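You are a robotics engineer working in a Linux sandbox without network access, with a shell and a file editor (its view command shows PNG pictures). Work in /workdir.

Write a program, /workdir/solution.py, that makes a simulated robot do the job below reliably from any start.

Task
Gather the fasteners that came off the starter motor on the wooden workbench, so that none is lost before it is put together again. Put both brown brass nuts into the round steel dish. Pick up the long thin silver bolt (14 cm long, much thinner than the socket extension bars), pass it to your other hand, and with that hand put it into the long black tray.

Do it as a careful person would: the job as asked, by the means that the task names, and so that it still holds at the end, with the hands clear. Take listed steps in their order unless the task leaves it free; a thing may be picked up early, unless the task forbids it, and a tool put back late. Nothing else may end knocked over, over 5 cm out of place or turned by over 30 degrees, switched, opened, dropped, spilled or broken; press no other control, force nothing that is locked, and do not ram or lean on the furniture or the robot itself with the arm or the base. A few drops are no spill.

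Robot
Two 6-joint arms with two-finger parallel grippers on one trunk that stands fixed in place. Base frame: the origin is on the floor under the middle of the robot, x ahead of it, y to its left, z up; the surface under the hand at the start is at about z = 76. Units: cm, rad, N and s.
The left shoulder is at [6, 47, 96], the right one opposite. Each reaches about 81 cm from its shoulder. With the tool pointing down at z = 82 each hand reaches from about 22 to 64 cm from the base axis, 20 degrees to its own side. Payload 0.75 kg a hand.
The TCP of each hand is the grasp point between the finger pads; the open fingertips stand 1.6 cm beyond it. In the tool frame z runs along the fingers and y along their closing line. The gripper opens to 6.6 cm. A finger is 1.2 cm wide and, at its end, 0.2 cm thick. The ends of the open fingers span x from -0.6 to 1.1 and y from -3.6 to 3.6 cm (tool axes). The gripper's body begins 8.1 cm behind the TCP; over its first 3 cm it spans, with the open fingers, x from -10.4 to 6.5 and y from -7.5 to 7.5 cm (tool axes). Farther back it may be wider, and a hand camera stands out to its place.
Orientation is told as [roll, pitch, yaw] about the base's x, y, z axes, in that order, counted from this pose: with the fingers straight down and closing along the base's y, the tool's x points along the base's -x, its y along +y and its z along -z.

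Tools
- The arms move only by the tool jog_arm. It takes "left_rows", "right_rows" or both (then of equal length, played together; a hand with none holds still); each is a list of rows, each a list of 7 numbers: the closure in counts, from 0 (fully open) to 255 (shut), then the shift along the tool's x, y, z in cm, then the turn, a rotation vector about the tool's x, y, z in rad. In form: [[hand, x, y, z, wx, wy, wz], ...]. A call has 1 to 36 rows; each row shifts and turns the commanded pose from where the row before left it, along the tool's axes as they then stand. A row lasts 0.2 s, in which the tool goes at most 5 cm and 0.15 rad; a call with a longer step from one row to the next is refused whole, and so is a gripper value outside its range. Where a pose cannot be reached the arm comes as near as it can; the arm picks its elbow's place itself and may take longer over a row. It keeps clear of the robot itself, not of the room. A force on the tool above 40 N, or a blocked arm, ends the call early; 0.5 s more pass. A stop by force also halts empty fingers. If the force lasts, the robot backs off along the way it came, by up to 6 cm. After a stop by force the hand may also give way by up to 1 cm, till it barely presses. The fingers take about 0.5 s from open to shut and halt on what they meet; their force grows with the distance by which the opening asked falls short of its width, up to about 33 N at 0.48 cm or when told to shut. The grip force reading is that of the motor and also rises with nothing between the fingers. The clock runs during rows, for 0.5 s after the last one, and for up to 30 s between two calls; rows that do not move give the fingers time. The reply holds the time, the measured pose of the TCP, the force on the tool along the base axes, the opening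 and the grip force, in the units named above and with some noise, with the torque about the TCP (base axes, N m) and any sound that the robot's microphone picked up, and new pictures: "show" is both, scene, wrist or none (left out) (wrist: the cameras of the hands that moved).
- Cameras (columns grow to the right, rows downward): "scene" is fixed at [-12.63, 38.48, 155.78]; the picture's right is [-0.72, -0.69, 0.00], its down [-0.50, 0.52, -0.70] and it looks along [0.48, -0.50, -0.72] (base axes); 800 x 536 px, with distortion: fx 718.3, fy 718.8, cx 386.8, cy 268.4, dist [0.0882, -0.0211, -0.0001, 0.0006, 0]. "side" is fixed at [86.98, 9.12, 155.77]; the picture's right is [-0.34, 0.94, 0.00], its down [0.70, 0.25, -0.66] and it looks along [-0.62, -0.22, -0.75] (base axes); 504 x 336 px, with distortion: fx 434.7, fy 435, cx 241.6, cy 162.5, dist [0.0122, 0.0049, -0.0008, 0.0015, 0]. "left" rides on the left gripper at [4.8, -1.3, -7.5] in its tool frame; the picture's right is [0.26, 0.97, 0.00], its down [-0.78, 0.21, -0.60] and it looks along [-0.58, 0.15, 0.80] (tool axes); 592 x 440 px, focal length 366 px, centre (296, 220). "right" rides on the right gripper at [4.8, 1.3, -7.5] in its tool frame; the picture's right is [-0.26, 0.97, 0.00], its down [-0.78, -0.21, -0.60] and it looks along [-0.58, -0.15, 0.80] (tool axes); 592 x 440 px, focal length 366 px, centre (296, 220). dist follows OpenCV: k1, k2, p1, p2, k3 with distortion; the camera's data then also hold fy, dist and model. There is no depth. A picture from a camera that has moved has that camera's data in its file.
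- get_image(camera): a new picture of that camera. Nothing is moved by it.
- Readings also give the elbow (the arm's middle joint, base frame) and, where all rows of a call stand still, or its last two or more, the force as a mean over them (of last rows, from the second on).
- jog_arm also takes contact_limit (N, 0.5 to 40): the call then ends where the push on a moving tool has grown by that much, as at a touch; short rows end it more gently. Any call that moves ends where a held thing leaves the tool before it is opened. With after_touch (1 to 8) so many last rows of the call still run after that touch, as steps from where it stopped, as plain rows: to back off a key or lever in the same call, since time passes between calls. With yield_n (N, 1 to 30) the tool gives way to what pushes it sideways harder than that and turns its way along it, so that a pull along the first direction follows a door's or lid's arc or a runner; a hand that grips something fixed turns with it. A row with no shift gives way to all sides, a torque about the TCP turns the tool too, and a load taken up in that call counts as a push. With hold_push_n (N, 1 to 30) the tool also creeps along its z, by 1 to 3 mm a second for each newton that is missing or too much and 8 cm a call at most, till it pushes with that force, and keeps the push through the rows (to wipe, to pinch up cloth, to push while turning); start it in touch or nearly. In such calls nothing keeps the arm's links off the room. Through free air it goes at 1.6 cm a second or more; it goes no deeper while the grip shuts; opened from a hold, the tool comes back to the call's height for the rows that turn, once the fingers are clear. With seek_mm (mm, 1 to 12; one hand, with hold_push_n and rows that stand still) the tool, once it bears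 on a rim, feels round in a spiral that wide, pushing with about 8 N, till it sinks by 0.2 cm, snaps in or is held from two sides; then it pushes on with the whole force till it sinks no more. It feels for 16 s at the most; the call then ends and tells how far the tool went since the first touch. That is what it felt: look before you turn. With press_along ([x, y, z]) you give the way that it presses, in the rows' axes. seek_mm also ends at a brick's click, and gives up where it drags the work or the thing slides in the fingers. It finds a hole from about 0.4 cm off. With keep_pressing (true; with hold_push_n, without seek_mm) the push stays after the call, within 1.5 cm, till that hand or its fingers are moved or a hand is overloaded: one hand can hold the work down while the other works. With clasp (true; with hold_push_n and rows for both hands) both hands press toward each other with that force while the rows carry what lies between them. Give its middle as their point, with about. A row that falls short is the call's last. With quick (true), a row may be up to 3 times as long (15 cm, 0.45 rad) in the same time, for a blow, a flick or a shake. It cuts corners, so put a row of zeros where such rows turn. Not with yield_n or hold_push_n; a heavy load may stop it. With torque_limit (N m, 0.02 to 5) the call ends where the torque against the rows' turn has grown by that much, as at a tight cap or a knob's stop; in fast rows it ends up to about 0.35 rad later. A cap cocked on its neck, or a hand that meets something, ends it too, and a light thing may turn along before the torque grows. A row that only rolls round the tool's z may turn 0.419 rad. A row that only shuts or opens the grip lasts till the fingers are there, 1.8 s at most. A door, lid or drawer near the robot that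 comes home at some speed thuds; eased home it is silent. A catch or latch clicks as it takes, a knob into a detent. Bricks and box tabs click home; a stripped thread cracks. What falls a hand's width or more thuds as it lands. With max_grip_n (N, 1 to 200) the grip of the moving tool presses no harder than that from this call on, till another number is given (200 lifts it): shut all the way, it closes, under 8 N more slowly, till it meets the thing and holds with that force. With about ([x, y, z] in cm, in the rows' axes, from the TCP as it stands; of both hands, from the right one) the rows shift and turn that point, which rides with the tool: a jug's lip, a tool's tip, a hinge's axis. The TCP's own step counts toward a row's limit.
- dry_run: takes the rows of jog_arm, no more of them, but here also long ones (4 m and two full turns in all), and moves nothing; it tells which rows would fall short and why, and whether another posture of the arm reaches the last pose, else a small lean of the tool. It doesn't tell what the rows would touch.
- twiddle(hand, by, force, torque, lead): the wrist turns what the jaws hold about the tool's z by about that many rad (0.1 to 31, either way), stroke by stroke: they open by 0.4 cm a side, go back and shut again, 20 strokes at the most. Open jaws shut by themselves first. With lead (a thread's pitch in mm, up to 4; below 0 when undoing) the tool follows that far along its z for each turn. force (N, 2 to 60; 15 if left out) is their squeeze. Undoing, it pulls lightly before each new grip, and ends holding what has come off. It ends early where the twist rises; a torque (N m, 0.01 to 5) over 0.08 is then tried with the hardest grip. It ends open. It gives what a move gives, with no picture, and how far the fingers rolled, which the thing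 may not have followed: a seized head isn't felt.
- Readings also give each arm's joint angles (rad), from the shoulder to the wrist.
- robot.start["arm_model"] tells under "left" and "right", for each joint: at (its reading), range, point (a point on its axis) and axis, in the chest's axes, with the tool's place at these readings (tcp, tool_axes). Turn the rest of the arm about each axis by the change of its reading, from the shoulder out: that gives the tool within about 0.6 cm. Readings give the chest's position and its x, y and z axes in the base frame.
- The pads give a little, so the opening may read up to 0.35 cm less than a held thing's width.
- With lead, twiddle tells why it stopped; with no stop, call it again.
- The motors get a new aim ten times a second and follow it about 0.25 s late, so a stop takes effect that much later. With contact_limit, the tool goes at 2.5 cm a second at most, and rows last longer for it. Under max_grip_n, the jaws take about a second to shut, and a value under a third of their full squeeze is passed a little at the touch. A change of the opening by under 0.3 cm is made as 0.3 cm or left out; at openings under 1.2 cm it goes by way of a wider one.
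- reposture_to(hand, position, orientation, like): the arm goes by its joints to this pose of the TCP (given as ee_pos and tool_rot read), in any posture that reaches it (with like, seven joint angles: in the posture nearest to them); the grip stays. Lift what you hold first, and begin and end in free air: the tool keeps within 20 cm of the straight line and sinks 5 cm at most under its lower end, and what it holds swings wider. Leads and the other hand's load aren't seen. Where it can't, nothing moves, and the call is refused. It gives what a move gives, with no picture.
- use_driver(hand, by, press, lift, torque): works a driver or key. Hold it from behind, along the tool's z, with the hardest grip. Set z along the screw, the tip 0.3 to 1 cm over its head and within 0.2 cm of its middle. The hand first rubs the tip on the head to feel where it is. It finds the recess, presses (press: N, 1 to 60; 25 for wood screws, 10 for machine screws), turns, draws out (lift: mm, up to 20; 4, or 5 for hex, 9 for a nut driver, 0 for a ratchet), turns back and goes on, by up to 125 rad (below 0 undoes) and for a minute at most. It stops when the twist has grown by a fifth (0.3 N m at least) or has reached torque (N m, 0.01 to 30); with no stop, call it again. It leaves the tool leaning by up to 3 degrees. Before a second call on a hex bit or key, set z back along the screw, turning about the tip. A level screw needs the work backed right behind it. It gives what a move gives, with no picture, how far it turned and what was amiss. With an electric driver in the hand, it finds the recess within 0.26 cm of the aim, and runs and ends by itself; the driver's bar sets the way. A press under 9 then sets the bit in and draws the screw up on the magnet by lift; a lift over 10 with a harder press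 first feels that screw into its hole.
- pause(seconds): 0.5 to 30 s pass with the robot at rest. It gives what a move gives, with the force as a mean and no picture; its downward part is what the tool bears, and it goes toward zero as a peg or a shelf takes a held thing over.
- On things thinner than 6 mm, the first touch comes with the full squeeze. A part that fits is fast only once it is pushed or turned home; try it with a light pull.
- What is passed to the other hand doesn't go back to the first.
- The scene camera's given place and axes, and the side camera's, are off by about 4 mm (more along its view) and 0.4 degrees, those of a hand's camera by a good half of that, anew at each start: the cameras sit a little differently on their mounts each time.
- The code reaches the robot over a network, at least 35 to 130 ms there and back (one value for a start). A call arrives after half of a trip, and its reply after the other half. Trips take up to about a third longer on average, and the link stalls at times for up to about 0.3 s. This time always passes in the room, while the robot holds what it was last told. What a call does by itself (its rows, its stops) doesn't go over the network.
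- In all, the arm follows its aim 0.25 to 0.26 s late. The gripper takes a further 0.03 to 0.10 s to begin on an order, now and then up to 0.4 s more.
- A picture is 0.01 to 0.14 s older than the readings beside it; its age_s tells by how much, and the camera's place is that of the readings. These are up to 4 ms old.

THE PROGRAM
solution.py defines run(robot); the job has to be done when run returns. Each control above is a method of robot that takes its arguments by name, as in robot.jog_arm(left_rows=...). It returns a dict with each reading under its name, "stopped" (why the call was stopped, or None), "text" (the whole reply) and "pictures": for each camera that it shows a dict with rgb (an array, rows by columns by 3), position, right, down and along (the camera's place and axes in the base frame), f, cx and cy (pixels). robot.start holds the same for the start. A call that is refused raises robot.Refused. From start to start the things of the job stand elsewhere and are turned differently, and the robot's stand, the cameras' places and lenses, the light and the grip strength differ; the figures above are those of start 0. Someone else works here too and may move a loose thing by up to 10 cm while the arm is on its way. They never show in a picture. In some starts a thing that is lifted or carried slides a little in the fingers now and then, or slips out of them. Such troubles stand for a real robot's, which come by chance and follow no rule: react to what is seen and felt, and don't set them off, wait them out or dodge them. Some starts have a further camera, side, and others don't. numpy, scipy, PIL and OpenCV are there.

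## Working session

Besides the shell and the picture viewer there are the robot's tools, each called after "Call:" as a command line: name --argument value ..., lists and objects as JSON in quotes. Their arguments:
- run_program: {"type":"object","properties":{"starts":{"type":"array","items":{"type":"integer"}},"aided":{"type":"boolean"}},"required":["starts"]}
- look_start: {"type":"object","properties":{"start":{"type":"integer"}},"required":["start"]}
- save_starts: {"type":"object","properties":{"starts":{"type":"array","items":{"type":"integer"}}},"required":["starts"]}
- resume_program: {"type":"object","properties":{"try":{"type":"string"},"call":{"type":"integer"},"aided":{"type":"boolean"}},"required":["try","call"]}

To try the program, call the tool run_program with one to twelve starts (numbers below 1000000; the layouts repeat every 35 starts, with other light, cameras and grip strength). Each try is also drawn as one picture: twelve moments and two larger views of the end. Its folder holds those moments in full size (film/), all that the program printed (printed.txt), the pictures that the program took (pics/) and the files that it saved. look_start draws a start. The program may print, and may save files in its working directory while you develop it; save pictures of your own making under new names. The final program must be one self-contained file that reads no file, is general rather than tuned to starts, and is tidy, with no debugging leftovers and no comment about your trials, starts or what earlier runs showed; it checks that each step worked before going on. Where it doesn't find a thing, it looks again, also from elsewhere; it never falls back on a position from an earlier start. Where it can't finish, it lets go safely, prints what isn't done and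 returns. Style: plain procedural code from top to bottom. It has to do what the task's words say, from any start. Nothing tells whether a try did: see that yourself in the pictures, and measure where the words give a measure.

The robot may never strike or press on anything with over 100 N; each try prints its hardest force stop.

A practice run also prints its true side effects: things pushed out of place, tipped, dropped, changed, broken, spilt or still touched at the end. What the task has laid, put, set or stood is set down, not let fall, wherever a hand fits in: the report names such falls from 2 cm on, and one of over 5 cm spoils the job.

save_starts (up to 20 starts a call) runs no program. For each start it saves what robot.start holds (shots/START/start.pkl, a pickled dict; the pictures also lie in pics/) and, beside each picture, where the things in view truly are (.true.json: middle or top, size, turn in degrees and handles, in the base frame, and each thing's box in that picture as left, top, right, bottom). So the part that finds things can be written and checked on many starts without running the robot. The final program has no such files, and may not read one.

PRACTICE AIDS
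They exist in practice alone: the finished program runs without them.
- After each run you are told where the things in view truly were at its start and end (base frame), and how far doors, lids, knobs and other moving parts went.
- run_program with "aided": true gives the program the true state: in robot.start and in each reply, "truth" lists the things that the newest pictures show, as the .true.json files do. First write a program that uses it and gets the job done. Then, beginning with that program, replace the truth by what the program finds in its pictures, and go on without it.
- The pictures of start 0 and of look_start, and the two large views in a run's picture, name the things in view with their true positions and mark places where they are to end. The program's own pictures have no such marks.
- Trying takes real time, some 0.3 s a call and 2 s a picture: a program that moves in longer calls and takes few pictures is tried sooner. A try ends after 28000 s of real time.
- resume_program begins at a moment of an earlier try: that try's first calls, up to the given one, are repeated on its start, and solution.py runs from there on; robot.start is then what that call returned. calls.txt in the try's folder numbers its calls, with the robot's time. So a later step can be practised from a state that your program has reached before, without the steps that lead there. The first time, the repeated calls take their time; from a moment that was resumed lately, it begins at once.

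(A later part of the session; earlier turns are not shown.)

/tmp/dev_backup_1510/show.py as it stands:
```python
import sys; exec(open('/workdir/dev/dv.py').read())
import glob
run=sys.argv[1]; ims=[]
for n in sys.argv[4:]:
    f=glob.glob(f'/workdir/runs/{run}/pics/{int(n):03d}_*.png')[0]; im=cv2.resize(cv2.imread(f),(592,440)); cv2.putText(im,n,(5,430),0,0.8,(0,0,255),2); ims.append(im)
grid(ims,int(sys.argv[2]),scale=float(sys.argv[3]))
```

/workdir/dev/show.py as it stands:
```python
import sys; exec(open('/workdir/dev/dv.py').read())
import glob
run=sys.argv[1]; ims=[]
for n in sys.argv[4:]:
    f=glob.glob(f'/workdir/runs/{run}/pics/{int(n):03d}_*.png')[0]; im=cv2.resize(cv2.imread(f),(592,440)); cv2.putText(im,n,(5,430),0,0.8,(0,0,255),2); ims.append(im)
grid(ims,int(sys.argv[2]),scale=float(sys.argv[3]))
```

Call:
run_program --starts '[654159,268853,778820,376951,834820,724985,989230,883388,776839,684704,968127,556787]'

```text
start 654159: the program ran to its end; ended at 270 s after 205 calls; force stops 0; side effects: none; picture: runs/021_start654159/film.png
truly, at the start (base frame, cm): terminal nut middle [53.1, 16.9, 76.3], turned -11.0 degrees; steel parts dish middle [38.3, -8.8, 78.1], turned 159.0 degrees; terminal nut middle [45.5, 9.5, 76.3], turned 141.0 degrees; 5 mm through bolt middle [40.0, 4.0, 76.3], turned -90.0 degrees; black tray top [43.6, -37.6, 76.4], turned -70.0 degrees; pinion middle [58.2, 13.9, 81.4], turned to 0.0 degrees (shut 0.0, open 360.0); parts tray middle [43.6, -37.6, 78.8], turned -70.0 degrees; left case latch middle [55.8, -26.7, 76.5], turned to 0.0 degrees (shut -90.0, open 0.0); swivel adapter middle [62.0, -25.6, 78.0], turned -180.0 degrees; swivel block middle [62.0, -26.5, 78.0], turned to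 -0.0 degrees (shut -40.0, open 40.0); swivel adapter's drive middle [62.0, -27.5, 78.0], turned to 0.0 degrees (shut -40.0, open 40.0)
truly, at the end (base frame, cm): terminal nut middle [41.3, -7.1, 77.7], turned -45.0 degrees; steel parts dish middle [38.3, -8.8, 78.1], turned 159.0 degrees; terminal nut middle [37.1, -6.1, 77.7], turned 120.0 degrees; 5 mm through bolt middle [43.4, -37.7, 76.7], turned 20.0 degrees; black tray top [43.7, -37.6, 76.4], turned -70.0 degrees; parts tray middle [43.7, -37.6, 78.8], turned -70.0 degrees; right case latch middle [55.8, -46.0, 76.6], turned to -0.8 degrees (shut -90.0, open 0.0); left case latch middle [55.8, -26.7, 76.5], turned to 0.0 degrees (shut -90.0, open 0.0)
truly, parts that move: pinion turns from 0 (shut) to 360 (open) degrees: 0 at the start, 0 to 0 on the way, 0 at the end; left case latch turns from -90 (shut) to 0 (open) degrees: 0 at the start, 0 to 0 on the way, 0 at the end; swivel block turns from -40 (shut) to 40 (open) degrees: -0 at the start, -0 to -0 on the way, -0 at the end; swivel adapter's drive turns from -40 (shut) to 40 (open) degrees: 0 at the start, 0 to 0 on the way, 0 at the end; right case latch turns from -90 (shut) to 0 (open) degrees: -0.8 at the start, -0.8 to -0.8 on the way, -0.8 at the end; tee bar head slides from -49 (shut) to 49 (open) mm: 0 at the start, 0 to 0 on the way, 0 at the end
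Done: both nuts are in the dish and the bolt is in the tray.

start 268853: the program ran to its end; ended at 262 s after 191 calls; force stops 0; side effects: none; picture: runs/021_start268853/film.png
truly, at the start (base frame, cm): terminal nut middle [50.2, 17.9, 76.3], turned 157.0 degrees; steel parts dish middle [32.8, -3.7, 78.1], turned 84.0 degrees; terminal nut middle [50.3, 14.0, 76.3], turned 89.0 degrees; 5 mm through bolt middle [40.0, 9.0, 76.3], turned -90.0 degrees; black tray top [44.7, -29.3, 76.4], turned 106.0 degrees; parts tray middle [44.7, -29.3, 78.8], turned 106.0 degrees; pinion middle [58.2, 18.9, 81.4], turned to 0.0 degrees (shut 0.0, open 360.0); left case latch middle [55.8, -21.7, 76.5], turned to 0.0 degrees (shut -90.0, open 0.0)
truly, at the end (base frame, cm): terminal nut middle [31.5, -0.9, 77.7], turned 150.0 degrees; steel parts dish middle [32.8, -3.6, 78.1], turned 83.0 degrees; terminal nut middle [29.9, -3.2, 77.7], turned 90.0 degrees; 5 mm through bolt middle [45.0, -29.5, 76.7], turned -166.0 degrees; black tray top [44.7, -29.3, 76.4], turned 106.0 degrees; parts tray middle [44.7, -29.3, 78.8], turned 106.0 degrees; right case latch middle [55.8, -41.0, 76.5], turned to 0.0 degrees (shut -90.0, open 0.0); left case latch middle [55.8, -21.7, 76.5], turned to 0.0 degrees (shut -90.0, open 0.0); pinion middle [58.2, 18.9, 81.4], turned to 0.0 degrees (shut 0.0, open 360.0)
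truly, parts that move: pinion turns from 0 (shut) to 360 (open) degrees: 0 at the start, 0 to 0 on the way, 0 at the end; left case latch turns from -90 (shut) to 0 (open) degrees: 0 at the start, 0 to 0 on the way, 0 at the end; right case latch turns from -90 (shut) to 0 (open) degrees: 0 at the start, 0 to 0 on the way, 0 at the end; swivel adapter's drive turns from -40 (shut) to 40 (open) degrees: 0 at the start, 0 to 0 on the way, 0 at the end; swivel block turns from -40 (shut) to 40 (open) degrees: -0 at the start, -0 to -0 on the way, -0 at the end; tee bar head slides from -49 (shut) to 49 (open) mm: -0 at the start, -0 to -0 on the way, -0 at the end
Done: both nuts are in the dish and the bolt is in the tray.

start 778820: the program ran to its end; ended at 278 s after 199 calls; force stops 0; side effects: none; picture: runs/021_start778820/film.png
truly, at the start (base frame, cm): terminal nut middle [30.8, 10.4, 76.3], turned 6.0 degrees; steel parts dish middle [38.3, -1.6, 78.1], turned -174.0 degrees; terminal nut middle [45.2, 17.6, 76.3], turned -121.0 degrees; 5 mm through bolt middle [40.0, 9.0, 76.3], turned -90.0 degrees; black tray top [36.7, -27.5, 76.4], turned -126.0 degrees; parts tray middle [36.7, -27.5, 78.8], turned -126.0 degrees; left case latch middle [55.8, -21.7, 76.5], turned to 0.0 degrees (shut -90.0, open 0.0); swivel adapter middle [62.0, -20.6, 78.0], turned -180.0 degrees; swivel block middle [62.0, -21.5, 78.0], turned to -0.0 degrees (shut -40.0, open 40.0); swivel adapter's drive middle [62.0, -22.5, 78.0], turned to 0.0 degrees (shut -40.0, open 40.0); pinion middle [58.2, 18.9, 81.4], turned to 0.0 degrees (shut 0.0, open 360.0); tee bar head middle [64.5, -25.4, 77.9], slid to -0.0 (shut -4.9, open 4.9); sliding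 tee bar middle [64.8, -25.4, 78.0], turned 180.0 degrees; right case latch middle [55.8, -41.0, 76.5], turned to 0.0 degrees (shut -90.0, open 0.0); long extension bar middle [66.8, -26.8, 78.0], turned 0.0 degrees
truly, at the end (base frame, cm): terminal nut middle [44.6, -5.8, 77.7], turned 14.0 degrees; steel parts dish middle [45.1, -6.9, 78.1], turned -174.0 degrees; terminal nut middle [43.6, -9.6, 77.7], turned 179.0 degrees; 5 mm through bolt middle [37.0, -27.9, 76.7], turned 142.0 degrees; black tray top [36.8, -27.6, 76.4], turned -126.0 degrees; parts tray middle [36.8, -27.6, 78.8], turned -126.0 degrees; right case latch middle [55.8, -41.0, 76.5], turned to 0.0 degrees (shut -90.0, open 0.0); pinion middle [58.2, 18.9, 81.4], turned to 0.0 degrees (shut 0.0, open 360.0); left case latch middle [55.8, -21.7, 76.5], turned to 0.0 degrees (shut -90.0, open 0.0)
truly, parts that move: left case latch turns from -90 (shut) to 0 (open) degrees: 0 at the start, 0 to 0 on the way, 0 at the end; swivel block turns from -40 (shut) to 40 (open) degrees: -0 at the start, -0 to -0 on the way, -0 at the end; swivel adapter's drive turns from -40 (shut) to 40 (open) degrees: 0 at the start, 0 to 0 on the way, 0 at the end; pinion turns from 0 (shut) to 360 (open) degrees: 0 at the start, 0 to 0 on the way, 0 at the end; tee bar head slides from -49 (shut) to 49 (open) mm: -0 at the start, -0 to -0 on the way, -0 at the end; right case latch turns from -90 (shut) to 0 (open) degrees: 0 at the start, 0 to 0 on the way, 0 at the end; ratchet reversing lever turns from -25 (shut) to 0 (open) degrees: -25 at the start, -25 to -25 on the way, -25 at the end
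Done: both nuts are in the dish and the bolt is in the tray.

start 376951: the program ran to its end; ended at 259 s after 195 calls; force stops 0; side effects: none; picture: runs/021_start376951/film.png
truly, at the start (base frame, cm): terminal nut middle [36.2, 16.6, 76.3], turned 92.0 degrees; steel parts dish middle [39.2, -11.4, 78.1], turned -4.0 degrees; terminal nut middle [45.5, 9.3, 76.3], turned 82.0 degrees; 5 mm through bolt middle [40.0, 4.0, 76.3], turned -90.0 degrees; black tray top [37.1, -39.3, 76.4], turned 70.0 degrees; pinion middle [58.2, 13.9, 81.4], turned to 0.0 degrees (shut 0.0, open 360.0); pinion shaft middle [59.6, 13.2, 81.2], slid to -0.0 (shut 0.0, open 1.1); parts tray middle [37.1, -39.3, 78.8], turned 70.0 degrees; left case latch middle [55.8, -26.7, 76.5], turned to 0.0 degrees (shut -90.0, open 0.0); starter motor middle [67.7, 7.6, 79.6], turned -117.0 degrees; swivel adapter middle [62.0, -25.6, 78.0], turned -180.0 degrees; swivel block middle [62.0, -26.5, 78.0], turned to -0.0 degrees (shut -40.0, open 40.0); swivel adapter's drive middle [62.0, -27.5, 78.0], turned to 0.0 degrees (shut -40.0, open 40.0); tee bar head middle [64.5, -30.4, 77.9], slid to -0.0 (shut -4.9, open 4.9); sliding tee bar middle [64.8, -30.4, 78.0], turned -180.0 degrees
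truly, at the end (base frame, cm): terminal nut middle [38.4, -10.2, 77.7], turned 59.0 degrees; steel parts dish middle [39.1, -11.3, 78.1], turned -3.0 degrees; terminal nut middle [42.2, -11.4, 77.7], turned 74.0 degrees; 5 mm through bolt middle [37.2, -39.1, 76.7], turned 159.0 degrees; black tray top [36.9, -39.2, 76.4], turned 71.0 degrees; parts tray middle [36.9, -39.2, 78.8], turned 71.0 degrees; right case latch middle [55.8, -46.0, 76.5], turned to 0.0 degrees (shut -90.0, open 0.0); left case latch middle [55.8, -26.7, 76.5], turned to 0.0 degrees (shut -90.0, open 0.0)
truly, parts that move: pinion turns from 0 (shut) to 360 (open) degrees: 0 at the start, 0 to 0 on the way, 0 at the end; pinion shaft slides from 0 (shut) to 11 (open) mm: -0 at the start, -0 to -0 on the way, -0 at the end; left case latch turns from -90 (shut) to 0 (open) degrees: 0 at the start, 0 to 0 on the way, 0 at the end; swivel block turns from -40 (shut) to 40 (open) degrees: -0 at the start, -0 to -0 on the way, -0 at the end; swivel adapter's drive turns from -40 (shut) to 40 (open) degrees: 0 at the start, 0 to 0 on the way, 0 at the end; tee bar head slides from -49 (shut) to 49 (open) mm: -0 at the start, -0 to -0 on the way, -0 at the end; right case latch turns from -90 (shut) to 0 (open) degrees: 0 at the start, 0 to 0 on the way, 0 at the end
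Done: both nuts are in the dish and the bolt is in the tray.

start 834820: the program ran to its end; ended at 336 s after 239 calls; force stops 0; side effects: none; picture: runs/021_start834820/film.png
truly, at the start (base frame, cm): terminal nut middle [30.8, 10.4, 76.3], turned 6.0 degrees; steel parts dish middle [38.3, -1.6, 78.1], turned -174.0 degrees; terminal nut middle [45.2, 17.6, 76.3], turned -121.0 degrees; 5 mm through bolt middle [40.0, 9.0, 76.3], turned -90.0 degrees; black tray top [36.7, -27.5, 76.4], turned -126.0 degrees; pinion middle [58.2, 18.9, 81.4], turned to 0.0 degrees (shut 0.0, open 360.0); parts tray middle [36.7, -27.5, 78.8], turned -126.0 degrees; starter motor middle [67.7, 12.6, 79.6], turned -117.0 degrees; left case latch middle [55.8, -21.7, 76.5], turned to 0.0 degrees (shut -90.0, open 0.0); 8 mm deep socket middle [76.0, 28.4, 76.6], turned 43.0 degrees
truly, at the end (base frame, cm): terminal nut middle [36.8, 1.1, 77.7], turned 29.0 degrees; steel parts dish middle [38.3, -1.6, 78.1], turned -174.0 degrees; terminal nut middle [35.3, -1.5, 77.7], turned -151.0 degrees; 5 mm through bolt middle [36.5, -27.8, 76.7], turned 142.0 degrees; black tray top [36.6, -27.4, 76.4], turned -126.0 degrees; parts tray middle [36.6, -27.4, 78.8], turned -126.0 degrees; right case latch middle [55.8, -41.0, 76.5], turned to 0.0 degrees (shut -90.0, open 0.0); left case latch middle [55.8, -21.7, 76.5], turned to 0.0 degrees (shut -90.0, open 0.0); pinion middle [58.2, 18.9, 81.4], turned to 0.0 degrees (shut 0.0, open 360.0)
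truly, parts that move: pinion turns from 0 (shut) to 360 (open) degrees: 0 at the start, 0 to 0 on the way, 0 at the end; left case latch turns from -90 (shut) to 0 (open) degrees: 0 at the start, 0 to 0 on the way, 0 at the end; right case latch turns from -90 (shut) to 0 (open) degrees: 0 at the start, 0 to 0 on the way, 0 at the end; swivel adapter's drive turns from -40 (shut) to 40 (open) degrees: 0 at the start, 0 to 0 on the way, 0 at the end; swivel block turns from -40 (shut) to 40 (open) degrees: -0 at the start, -0 to -0 on the way, -0 at the end; tee bar head slides from -49 (shut) to 49 (open) mm: -0 at the start, -0 to -0 on the way, -0 at the end; ratchet reversing lever turns from -25 (shut) to 0 (open) degrees: -25 at the start, -25 to -25 on the way, -25 at the end
Starting over: the bolt has been moved
Done: both nuts are in the dish and the bolt is in the tray.

start 724985: the program ran to its end; ended at 320 s after 232 calls; force stops 0; side effects: none; picture: runs/021_start724985/film.png
truly, at the start (base frame, cm): terminal nut middle [51.8, 24.1, 76.3], turned -37.0 degrees; steel parts dish middle [39.0, 3.0, 78.1], turned 174.0 degrees; terminal nut middle [44.9, 18.4, 76.3], turned 160.0 degrees; 5 mm through bolt middle [40.0, 14.0, 76.3], turned -90.0 degrees; black tray top [38.6, -19.7, 76.4], turned 19.0 degrees; parts tray middle [38.6, -19.7, 78.8], turned 19.0 degrees; pinion middle [58.2, 23.9, 81.4], turned to 0.0 degrees (shut 0.0, open 360.0); left case latch middle [55.8, -16.7, 76.5], turned to 0.0 degrees (shut -90.0, open 0.0); swivel adapter middle [62.0, -15.6, 78.0], turned -180.0 degrees; swivel block middle [62.0, -16.5, 78.0], turned to -0.0 degrees (shut -40.0, open 40.0); swivel adapter's drive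 middle [62.0, -17.5, 78.0], turned to 0.0 degrees (shut -40.0, open 40.0); starter motor middle [67.7, 17.6, 79.6], turned -117.0 degrees; tee bar head middle [64.5, -20.4, 77.9], slid to -0.0 (shut -4.9, open 4.9); sliding tee bar middle [64.8, -20.4, 78.0], turned 180.0 degrees; right case latch middle [55.8, -36.0, 76.5], turned to 0.0 degrees (shut -90.0, open 0.0); long extension bar middle [66.8, -21.8, 78.0], turned 0.0 degrees
truly, at the end (base frame, cm): terminal nut middle [39.2, 6.3, 77.7], turned -46.0 degrees; steel parts dish middle [39.0, 3.0, 78.1], turned 173.0 degrees; terminal nut middle [36.3, 4.7, 77.7], turned 150.0 degrees; 5 mm through bolt middle [39.0, -20.0, 76.7], turned 108.0 degrees; black tray top [38.6, -19.8, 76.4], turned 19.0 degrees; parts tray middle [38.6, -19.8, 78.8], turned 19.0 degrees; right case latch middle [55.8, -36.0, 76.5], turned to 0.0 degrees (shut -90.0, open 0.0); pinion middle [58.2, 23.9, 81.4], turned to 0.0 degrees (shut 0.0, open 360.0)
truly, parts that move: pinion turns from 0 (shut) to 360 (open) degrees: 0 at the start, 0 to 0 on the way, 0 at the end; left case latch turns from -90 (shut) to 0 (open) degrees: 0 at the start, 0 to 0 on the way, 0 at the end; swivel block turns from -40 (shut) to 40 (open) degrees: -0 at the start, -0 to -0 on the way, -0 at the end; swivel adapter's drive turns from -40 (shut) to 40 (open) degrees: 0 at the start, 0 to 0 on the way, 0 at the end; tee bar head slides from -49 (shut) to 49 (open) mm: -0 at the start, -0 to -0 on the way, -0 at the end; right case latch turns from -90 (shut) to 0 (open) degrees: 0 at the start, 0 to 0 on the way, 0 at the end; ratchet reversing lever turns from -25 (shut) to 0 (open) degrees: -25 at the start, -25 to -25 on the way, -25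 at the end
Done: both nuts are in the dish and the bolt is in the tray.

start 989230: the program ran to its end; ended at 277 s after 212 calls; force stops 0; side effects: none; picture: runs/021_start989230/film.png
truly, at the start (base frame, cm): terminal nut middle [33.2, 3.2, 76.3], turned -123.0 degrees; steel parts dish middle [35.4, -11.9, 78.1], turned -99.0 degrees; terminal nut middle [46.6, 13.7, 76.3], turned -96.0 degrees; 5 mm through bolt middle [40.0, -1.0, 76.3], turned -90.0 degrees; black tray top [41.1, -45.8, 76.4], turned -70.0 degrees; pinion middle [58.2, 8.9, 81.4], turned to 0.0 degrees (shut 0.0, open 360.0); parts tray middle [41.1, -45.8, 78.8], turned -70.0 degrees; left case latch middle [55.8, -31.7, 76.5], turned to 0.0 degrees (shut -90.0, open 0.0)
truly, at the end (base frame, cm): terminal nut middle [32.4, -12.4, 77.7], turned -151.0 degrees; steel parts dish middle [35.4, -11.9, 78.1], turned -99.0 degrees; terminal nut middle [34.5, -9.6, 77.7], turned -120.0 degrees; 5 mm through bolt middle [40.5, -46.2, 76.7], turned 18.0 degrees; black tray top [40.8, -45.9, 76.4], turned -70.0 degrees; parts tray middle [40.8, -45.9, 78.8], turned -70.0 degrees; right case latch middle [55.8, -51.0, 76.5], turned to 0.0 degrees (shut -90.0, open 0.0); left case latch middle [55.8, -31.7, 76.5], turned to 0.0 degrees (shut -90.0, open 0.0); swivel adapter's drive middle [62.0, -32.5, 78.0], turned to 0.0 degrees (shut -40.0, open 40.0); swivel block middle [62.0, -31.5, 78.0], turned to -0.0 degrees (shut -40.0, open 40.0); swivel adapter middle [62.0, -30.6, 78.0], turned -180.0 degrees
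truly, parts that move: pinion turns from 0 (shut) to 360 (open) degrees: 0 at the start, 0 to 0 on the way, 0 at the end; left case latch turns from -90 (shut) to 0 (open) degrees: 0 at the start, 0 to 0 on the way, 0 at the end; right case latch turns from -90 (shut) to 0 (open) degrees: 0 at the start, 0 to 0 on the way, 0 at the end; swivel adapter's drive turns from -40 (shut) to 40 (open) degrees: 0 at the start, 0 to 0 on the way, 0 at the end; swivel block turns from -40 (shut) to 40 (open) degrees: -0 at the start, -0 to -0 on the way, -0 at the end; tee bar head slides from -49 (shut) to 49 (open) mm: -0 at the start, -0 to -0 on the way, -0 at the end
Done: both nuts are in the dish and the bolt is in the tray.

start 883388: the program ran to its end; ended at 263 s after 194 calls; force stops 0; side effects: none; picture: runs/021_start883388/film.png
truly, at the start (base frame, cm): terminal nut middle [41.4, 16.2, 76.3], turned 153.0 degrees; steel parts dish middle [39.6, -8.4, 78.1], turned 37.0 degrees; terminal nut middle [45.2, 11.1, 76.3], turned 57.0 degrees; 5 mm through bolt middle [40.0, 4.0, 76.3], turned -90.0 degrees; black tray top [36.1, -37.4, 76.4], turned -99.0 degrees; parts tray middle [36.1, -37.4, 78.8], turned -99.0 degrees; pinion middle [58.2, 13.9, 81.4], turned to 0.0 degrees (shut 0.0, open 360.0); left case latch middle [55.8, -26.7, 76.5], turned to 0.0 degrees (shut -90.0, open 0.0); swivel adapter middle [62.0, -25.6, 78.0], turned -180.0 degrees; swivel block middle [62.0, -26.5, 78.0], turned to -0.0 degrees (shut -40.0, open 40.0); swivel adapter's drive middle [62.0, -27.5, 78.0], turned to 0.0 degrees (shut -40.0, open 40.0); starter motor middle [67.7, 7.6, 79.6], turned -117.0 degrees; tee bar head middle [64.5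, -30.4, 77.9], slid to -0.0 (shut -4.9, open 4.9); sliding tee bar middle [64.8, -30.4, 78.0], turned -180.0 degrees
truly, at the end (base frame, cm): terminal nut middle [37.9, -5.5, 77.7], turned 120.0 degrees; steel parts dish middle [39.6, -8.4, 78.1], turned 37.0 degrees; terminal nut middle [38.8, -9.8, 77.7], turned 0.0 degrees; 5 mm through bolt middle [35.9, -37.4, 76.7], turned 169.0 degrees; black tray top [36.1, -37.4, 76.4], turned -99.0 degrees; parts tray middle [36.1, -37.4, 78.8], turned -99.0 degrees; right case latch middle [55.8, -46.0, 76.5], turned to 0.0 degrees (shut -90.0, open 0.0); left case latch middle [55.8, -26.7, 76.5], turned to 0.0 degrees (shut -90.0, open 0.0)
truly, parts that move: pinion turns from 0 (shut) to 360 (open) degrees: 0 at the start, 0 to 0 on the way, 0 at the end; left case latch turns from -90 (shut) to 0 (open) degrees: 0 at the start, 0 to 0 on the way, 0 at the end; swivel block turns from -40 (shut) to 40 (open) degrees: -0 at the start, -0 to -0 on the way, -0 at the end; swivel adapter's drive turns from -40 (shut) to 40 (open) degrees: 0 at the start, 0 to 0 on the way, 0 at the end; tee bar head slides from -49 (shut) to 49 (open) mm: -0 at the start, -0 to -0 on the way, -0 at the end; right case latch turns from -90 (shut) to 0 (open) degrees: 0 at the start, 0 to 0 on the way, 0 at the end; ratchet reversing lever turns from -25 (shut) to 0 (open) degrees: -25 at the start, -25 to -25 on the way, -25 at the end
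Done: both nuts are in the dish and the bolt is in the tray.

start 776839: the program ran to its end; ended at 276 s after 196 calls; force stops 0; side effects: none; picture: runs/021_start776839/film.png
truly, at the start (base frame, cm): terminal nut middle [36.1, 11.6, 76.3], turned -6.0 degrees; steel parts dish middle [47.7, -4.7, 78.1], turned -75.0 degrees; terminal nut middle [47.1, 20.7, 76.3], turned 107.0 degrees; 5 mm through bolt middle [40.0, 14.0, 76.3], turned -90.0 degrees; black tray top [33.8, -28.3, 76.4], turned -155.0 degrees; pinion middle [58.2, 23.9, 81.4], turned to 0.0 degrees (shut 0.0, open 360.0); pinion shaft middle [59.6, 23.2, 81.2], slid to -0.0 (shut 0.0, open 1.1); parts tray middle [33.8, -28.3, 78.8], turned -155.0 degrees; starter motor middle [67.7, 17.6, 79.6], turned -117.0 degrees; left case latch middle [55.8, -16.7, 76.5], turned to 0.0 degrees (shut -90.0, open 0.0); swivel adapter middle [62.0, -15.6, 78.0], turned -180.0 degrees; swivel block middle [62.0, -16.5, 78.0], turned to -0.0 degrees (shut -40.0, open 40.0); swivel adapter's drive middle [62.0, -17.5, 78.0], turned to 0.0 degrees (shut -40.0, open 40.0); black hex key middle [69.0, 5.7, 76.2], turned 2.0 degrees; tee bar head middle [64.5, -20.4, 77.9], slid to -0.0 (shut -4.9, open 4.9); sliding tee bar middle [64.8, -20.4, 78.0], turned -180.0 degrees
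truly, at the end (base frame, cm): terminal nut middle [45.7, -7.4, 77.7], turned -30.0 degrees; steel parts dish middle [47.7, -4.7, 78.1], turned -75.0 degrees; terminal nut middle [47.4, -3.3, 77.7], turned 75.0 degrees; 5 mm through bolt middle [34.2, -28.4, 76.7], turned 112.0 degrees; black tray top [33.8, -28.3, 76.4], turned -156.0 degrees; parts tray middle [33.8, -28.3, 78.8], turned -156.0 degrees; right case latch middle [55.8, -36.0, 76.5], turned to 0.0 degrees (shut -90.0, open 0.0); pinion middle [58.2, 23.9, 81.4], turned to 0.0 degrees (shut 0.0, open 360.0); pinion shaft middle [59.6, 23.2, 81.2], slid to -0.0 (shut 0.0, open 1.1)
truly, parts that move: pinion turns from 0 (shut) to 360 (open) degrees: 0 at the start, 0 to 0 on the way, 0 at the end; pinion shaft slides from 0 (shut) to 11 (open) mm: -0 at the start, -0 to -0 on the way, -0 at the end; left case latch turns from -90 (shut) to 0 (open) degrees: 0 at the start, 0 to 0 on the way, 0 at the end; swivel block turns from -40 (shut) to 40 (open) degrees: -0 at the start, -0 to -0 on the way, -0 at the end; swivel adapter's drive turns from -40 (shut) to 40 (open) degrees: 0 at the start, 0 to 0 on the way, 0 at the end; tee bar head slides from -49 (shut) to 49 (open) mm: -0 at the start, -0 to -0 on the way, -0 at the end; right case latch turns from -90 (shut) to 0 (open) degrees: 0 at the start, 0 to 0 on the way, 0 at the end; ratchet reversing lever turns from -25 (shut) to 0 (open) degrees: -25 at the start, -25 to -25 on the way, -25 at the end
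Done: both nuts are in the dish and the bolt is in the tray.

start 684704: the program ran to its end; ended at 268 s after 196 calls; force stops 0; side effects: none; picture: runs/021_start684704/film.png
truly, at the start (base frame, cm): terminal nut middle [32.7, 17.1, 76.3], turned 126.0 degrees; steel parts dish middle [41.8, 1.6, 78.1], turned -153.0 degrees; terminal nut middle [51.1, 14.6, 76.3], turned 91.0 degrees; 5 mm through bolt middle [40.0, 14.0, 76.3], turned -90.0 degrees; black tray top [40.9, -26.6, 76.4], turned -34.0 degrees; parts tray middle [40.9, -26.6, 78.8], turned -34.0 degrees; left case latch middle [55.8, -16.7, 76.5], turned to 0.0 degrees (shut -90.0, open 0.0); swivel adapter middle [62.0, -15.6, 78.0], turned -180.0 degrees; swivel block middle [62.0, -16.5, 78.0], turned to -0.0 degrees (shut -40.0, open 40.0); swivel adapter's drive middle [62.0, -17.5, 78.0], turned to 0.0 degrees (shut -40.0, open 40.0); pinion middle [58.2, 23.9, 81.4], turned to 0.0 degrees (shut 0.0, open 360.0); tee bar head middle [64.5, -20.4, 77.9], slid to -0.0 (shut -4.9, open 4.9); sliding tee bar middle [64.8, -20.4, 78.0], turned 180.0 degrees; right case latch middle [55.8, -36.0, 76.5], turned to 0.0 degrees (shut -90.0, open 0.0); long extension bar middle [66.8, -21.8, 78.0], turned 0.0 degrees; starter motor middle [67.7, 17.6, 79.6], turned -117.0 degrees
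truly, at the end (base frame, cm): terminal nut middle [39.9, 4.3, 77.7], turned 150.0 degrees; steel parts dish middle [41.8, 1.6, 78.1], turned -153.0 degrees; terminal nut middle [38.4, 1.7, 77.7], turned 90.0 degrees; 5 mm through bolt middle [40.9, -26.6, 76.7], turned 54.0 degrees; black tray top [40.9, -26.6, 76.4], turned -34.0 degrees; parts tray middle [40.9, -26.6, 78.8], turned -34.0 degrees; right case latch middle [55.8, -36.0, 76.5], turned to 0.0 degrees (shut -90.0, open 0.0); pinion middle [58.2, 23.9, 81.4], turned to 0.0 degrees (shut 0.0, open 360.0)
truly, parts that move: left case latch turns from -90 (shut) to 0 (open) degrees: 0 at the start, 0 to 0 on the way, 0 at the end; swivel block turns from -40 (shut) to 40 (open) degrees: -0 at the start, -0 to -0 on the way, -0 at the end; swivel adapter's drive turns from -40 (shut) to 40 (open) degrees: 0 at the start, 0 to 0 on the way, 0 at the end; pinion turns from 0 (shut) to 360 (open) degrees: 0 at the start, 0 to 0 on the way, 0 at the end; tee bar head slides from -49 (shut) to 49 (open) mm: -0 at the start, -0 to -0 on the way, -0 at the end; right case latch turns from -90 (shut) to 0 (open) degrees: 0 at the start, 0 to 0 on the way, 0 at the end; ratchet reversing lever turns from -25 (shut) to 0 (open) degrees: -25 at the start, -25 to -25 on the way, -25 at the end
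Done: both nuts are in the dish and the bolt is in the tray.

start 968127: the program ran to its end; ended at 268 s after 197 calls; force stops 0; side effects: none; picture: runs/021_start968127/film.png
truly, at the start (base frame, cm): terminal nut middle [34.4, 25.9, 76.3], turned 123.0 degrees; steel parts dish middle [40.5, -3.7, 78.1], turned -162.0 degrees; terminal nut middle [48.5, 13.2, 76.3], turned 166.0 degrees; 5 mm through bolt middle [40.0, 9.0, 76.3], turned -90.0 degrees; black tray top [41.0, -36.2, 76.4], turned 119.0 degrees; left case latch middle [55.8, -21.7, 76.5], turned to 0.0 degrees (shut -90.0, open 0.0); parts tray middle [41.0, -36.2, 78.8], turned 119.0 degrees; swivel adapter middle [62.0, -20.6, 78.0], turned -180.0 degrees; swivel block middle [62.0, -21.5, 78.0], turned to -0.0 degrees (shut -40.0, open 40.0); swivel adapter's drive middle [62.0, -22.5, 78.0], turned to 0.0 degrees (shut -40.0, open 40.0); pinion middle [58.2, 18.9, 81.4], turned to 0.0 degrees (shut 0.0, open 360.0); tee bar head middle [64.5, -25.4, 77.9], slid to -0.0 (shut -4.9, open 4.9); sliding tee bar middle [64.8, -25.4, 78.0], turned 180.0 degrees
truly, at the end (base frame, cm): terminal nut middle [39.0, -1.1, 77.7], turned 75.0 degrees; steel parts dish middle [40.5, -3.7, 78.1], turned -162.0 degrees; terminal nut middle [43.1, -2.1, 77.7], turned 136.0 degrees; 5 mm through bolt middle [40.8, -36.5, 76.7], turned 27.0 degrees; black tray top [40.8, -36.3, 76.4], turned 119.0 degrees; parts tray middle [40.8, -36.3, 78.8], turned 119.0 degrees; right case latch middle [55.8, -41.0, 76.5], turned to 0.0 degrees (shut -90.0, open 0.0); left case latch middle [55.8, -21.7, 76.5], turned to 0.0 degrees (shut -90.0, open 0.0); pinion middle [58.2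, 18.9, 81.4], turned to 0.0 degrees (shut 0.0, open 360.0)
truly, parts that move: left case latch turns from -90 (shut) to 0 (open) degrees: 0 at the start, 0 to 0 on the way, 0 at the end; swivel block turns from -40 (shut) to 40 (open) degrees: -0 at the start, -0 to -0 on the way, -0 at the end; swivel adapter's drive turns from -40 (shut) to 40 (open) degrees: 0 at the start, 0 to 0 on the way, 0 at the end; pinion turns from 0 (shut) to 360 (open) degrees: 0 at the start, 0 to 0 on the way, 0 at the end; tee bar head slides from -49 (shut) to 49 (open) mm: -0 at the start, -0 to -0 on the way, -0 at the end; right case latch turns from -90 (shut) to 0 (open) degrees: 0 at the start, 0 to 0 on the way, 0 at the end; ratchet reversing lever turns from -25 (shut) to 0 (open) degrees: -25 at the start, -25 to -25 on the way, -25 at the end
Done: both nuts are in the dish and the bolt is in the tray.

start 556787: the program ran to its end; ended at 289 s after 211 calls; force stops 0; side effects: none; picture: runs/021_start556787/film.png
truly, at the start (base frame, cm): terminal nut middle [27.6, 6.9, 76.3], turned -103.0 degrees; steel parts dish middle [35.3, -5.6, 78.1], turned 89.0 degrees; terminal nut middle [47.4, -2.0, 76.3], turned 159.0 degrees; 5 mm through bolt middle [40.0, 4.0, 76.3], turned -90.0 degrees; black tray top [39.7, -37.1, 76.4], turned -150.0 degrees; parts tray middle [39.7, -37.1, 78.8], turned -150.0 degrees; left case latch middle [55.8, -26.7, 76.5], turned to 0.0 degrees (shut -90.0, open 0.0); swivel adapter's drive middle [62.0, -27.5, 78.0], turned to 0.0 degrees (shut -40.0, open 40.0); swivel block middle [62.0, -26.5, 78.0], turned to -0.0 degrees (shut -40.0, open 40.0); swivel adapter middle [62.0, -25.6, 78.0], turned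 -180.0 degrees; right case latch middle [55.8, -46.0, 76.5], turned to 0.0 degrees (shut -90.0, open 0.0); pinion middle [58.2, 13.9, 81.4], turned to 0.0 degrees (shut 0.0, open 360.0); tee bar head middle [64.5, -30.4, 77.9], slid to -0.0 (shut -4.9, open 4.9); sliding tee bar middle [64.8, -30.4, 78.0], turned 180.0 degrees; long extension bar middle [66.8, -31.8, 78.0], turned 0.0 degrees; ratchet middle [70.0, -32.1, 78.0], turned -90.0 degrees
truly, at the end (base frame, cm): terminal nut middle [34.0, -2.8, 77.7], turned -105.0 degrees; steel parts dish middle [35.3, -5.6, 78.1], turned 89.0 degrees; terminal nut middle [31.9, -5.8, 77.7], turned 149.0 degrees; 5 mm through bolt middle [39.1, -37.8, 76.7], turned 118.0 degrees; black tray top [39.7, -37.2, 76.4], turned -150.0 degrees; parts tray middle [39.7, -37.2, 78.8], turned -150.0 degrees; right case latch middle [55.8, -46.0, 76.5], turned to 0.0 degrees (shut -90.0, open 0.0); left case latch middle [55.8, -26.7, 76.5], turned to 0.0 degrees (shut -90.0, open 0.0); swivel adapter's drive middle [62.0, -27.5, 78.0], turned to 0.0 degrees (shut -40.0, open 40.0)
truly, parts that move: left case latch turns from -90 (shut) to 0 (open) degrees: 0 at the start, 0 to 0 on the way, 0 at the end; swivel adapter's drive turns from -40 (shut) to 40 (open) degrees: 0 at the start, 0 to 0 on the way, 0 at the end; swivel block turns from -40 (shut) to 40 (open) degrees: -0 at the start, -0 to -0 on the way, -0 at the end; right case latch turns from -90 (shut) to 0 (open) degrees: 0 at the start, 0 to 0 on the way, 0 at the end; pinion turns from 0 (shut) to 360 (open) degrees: 0 at the start, 0 to 0 on the way, 0 at the end; tee bar head slides from -49 (shut) to 49 (open) mm: -0 at the start, -0 to -0 on the way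, -0 at the end; ratchet reversing lever turns from -25 (shut) to 0 (open) degrees: -25 at the start, -25 to -25 on the way, -25 at the end
Done: both nuts are in the dish and the bolt is in the tray.
```

```bash
cd /workdir; python - <<'E'
import cv2,glob,numpy as np
for s in ('778820','724985'): print(s,' '.join(f.split('/')[-1][:-4] for f in sorted(glob.glob(f'/workdir/runs/021_start{s}/pics/*.png'))))
a=[cv2.imread(f'/workdir/runs/021_start{s}/film.png')[:600] for s in ('778820','724985')]
cv2.imwrite('/workdir/dev/a.png',np.vstack(a))
E
```

```text
778820 000_left 000_right 000_scene 000_side 006_left 008_left 011_left 013_left 019_right 021_right 024_right 026_right 029_right 035_left 060_left 066_left 069_left 071_left 073_left 094_left 099_left 119_left 125_left 144_left 149_left 168_left 178_right 182_right 197_right 224_right 228_right
724985 000_left 000_right 000_scene 000_side 006_left 008_left 011_left 013_left 019_right 021_right 024_right 026_right 029_right 035_left 057_left 064_left 096_left 099_left 120_left 126_left 154_left 157_left 177_left 188_right 192_right 205_right 207_right 209_right 211_right 213_right 215_right 218_right 220_right 222_right 224_right 226_right 228_right 259_right 264_left
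```

View /workdir/dev/a.png

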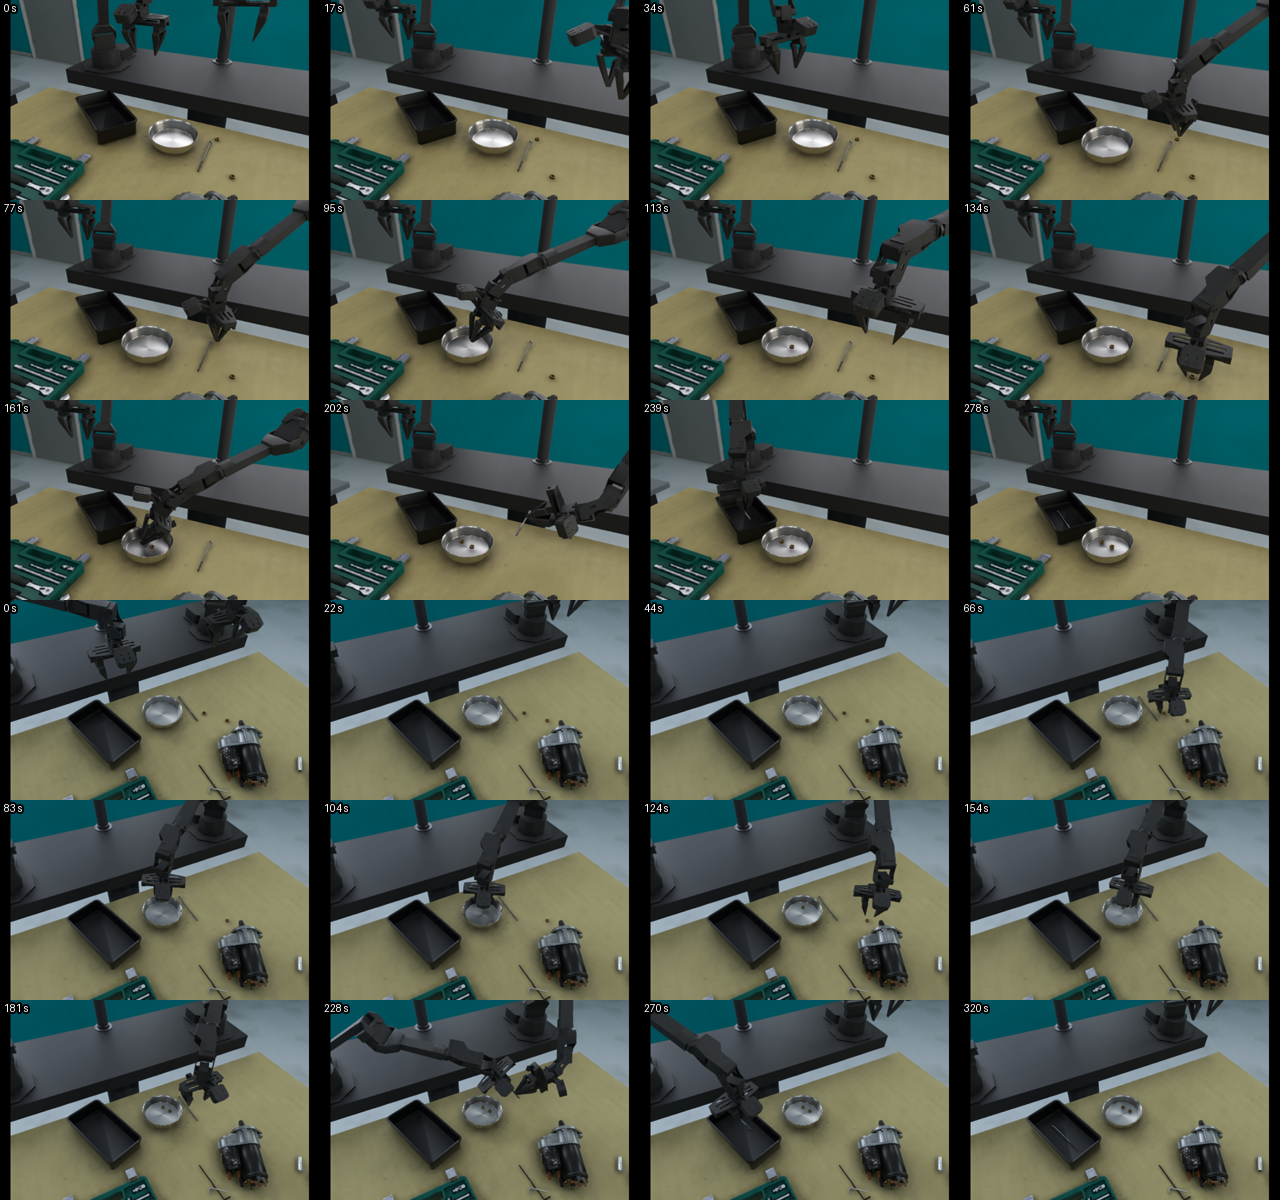

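```bash
cd /workdir; python - <<'E'
import glob,re,collections
c=[]
for f in sorted(glob.glob('/workdir/runs/01[469]_*/out.txt')):
    n=0
    for l in open(f):
        if ' creep ' in l: n+=1
        elif n: c.append(n); n=0
print(sorted(collections.Counter(c).items()))
for f in sorted(glob.glob('/workdir/runs/01[469]_*/out.txt')):
    for l in open(f):
        if ' scan ' in l: print(f.split('/')[3],l.strip()[:110])
print(sorted(round(float(re.search(r'contrast=(\S+?)}',l).group(1)),2) for f in glob.glob('/workdir/runs/01[469]_*/out.txt') for l in open(f) if 'confirm tray' in l))
E
sed -n '54,84p' runs/021_start724985/calls.txt | awk '{printf "%s:%s:%s ", $1,$2,substr($4,1,3)}'; python dev/show.py 021_start724985 4 0.5 19 21 24 205 207 209 211 213 215 218 220 222
```

```text
[(7, 1), (8, 6), (9, 13), (10, 20), (11, 33), (12, 35), (13, 16), (14, 17), (15, 17), (16, 21), (17, 10), (18, 7), (19, 6), (20, 6), (21, 2), (22, 2), (23, 1)]
019_start245 57 scan dish {place=[47.43 -1.80 76.00] yaw=0.00 seen=0.65 contrast=0.88}
[0.66, 0.74, 0.74, 0.77, 0.79, 0.8, 0.83, 0.84, 0.85, 0.86, 0.86, 0.87, 0.87, 0.87, 0.88, 0.88, 0.89, 0.89, 0.89, 0.89, 0.89, 0.9, 0.9, 0.9, 0.91, 0.91, 0.92, 0.92, 0.92, 0.92, 0.93, 0.95]
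54:81.8:jog 55:83.0:jog 56:84.3:jog 57:85.5:jog 58:86.8:jog 59:88.1:jog 60:89.3:jog 61:90.6:jog 62:91.8:jog 63:93.1:jog 64:94.3:jog 65:95.6:jog 66:96.9:jog 67:98.1:jog 68:99.4:jog 69:100.7:jog 70:101.9:jog 71:103.2:jog 72:104.4:jog 73:106.1:jog 74:106.9:rep 75:108.8:jog 76:110.4:jog 77:111.2:jog 78:113.8:jog 79:115.1:jog 80:115.9:jog 81:117.7:jog 82:119.3:jog 83:120.6:jog 84:121.5:jog 
```

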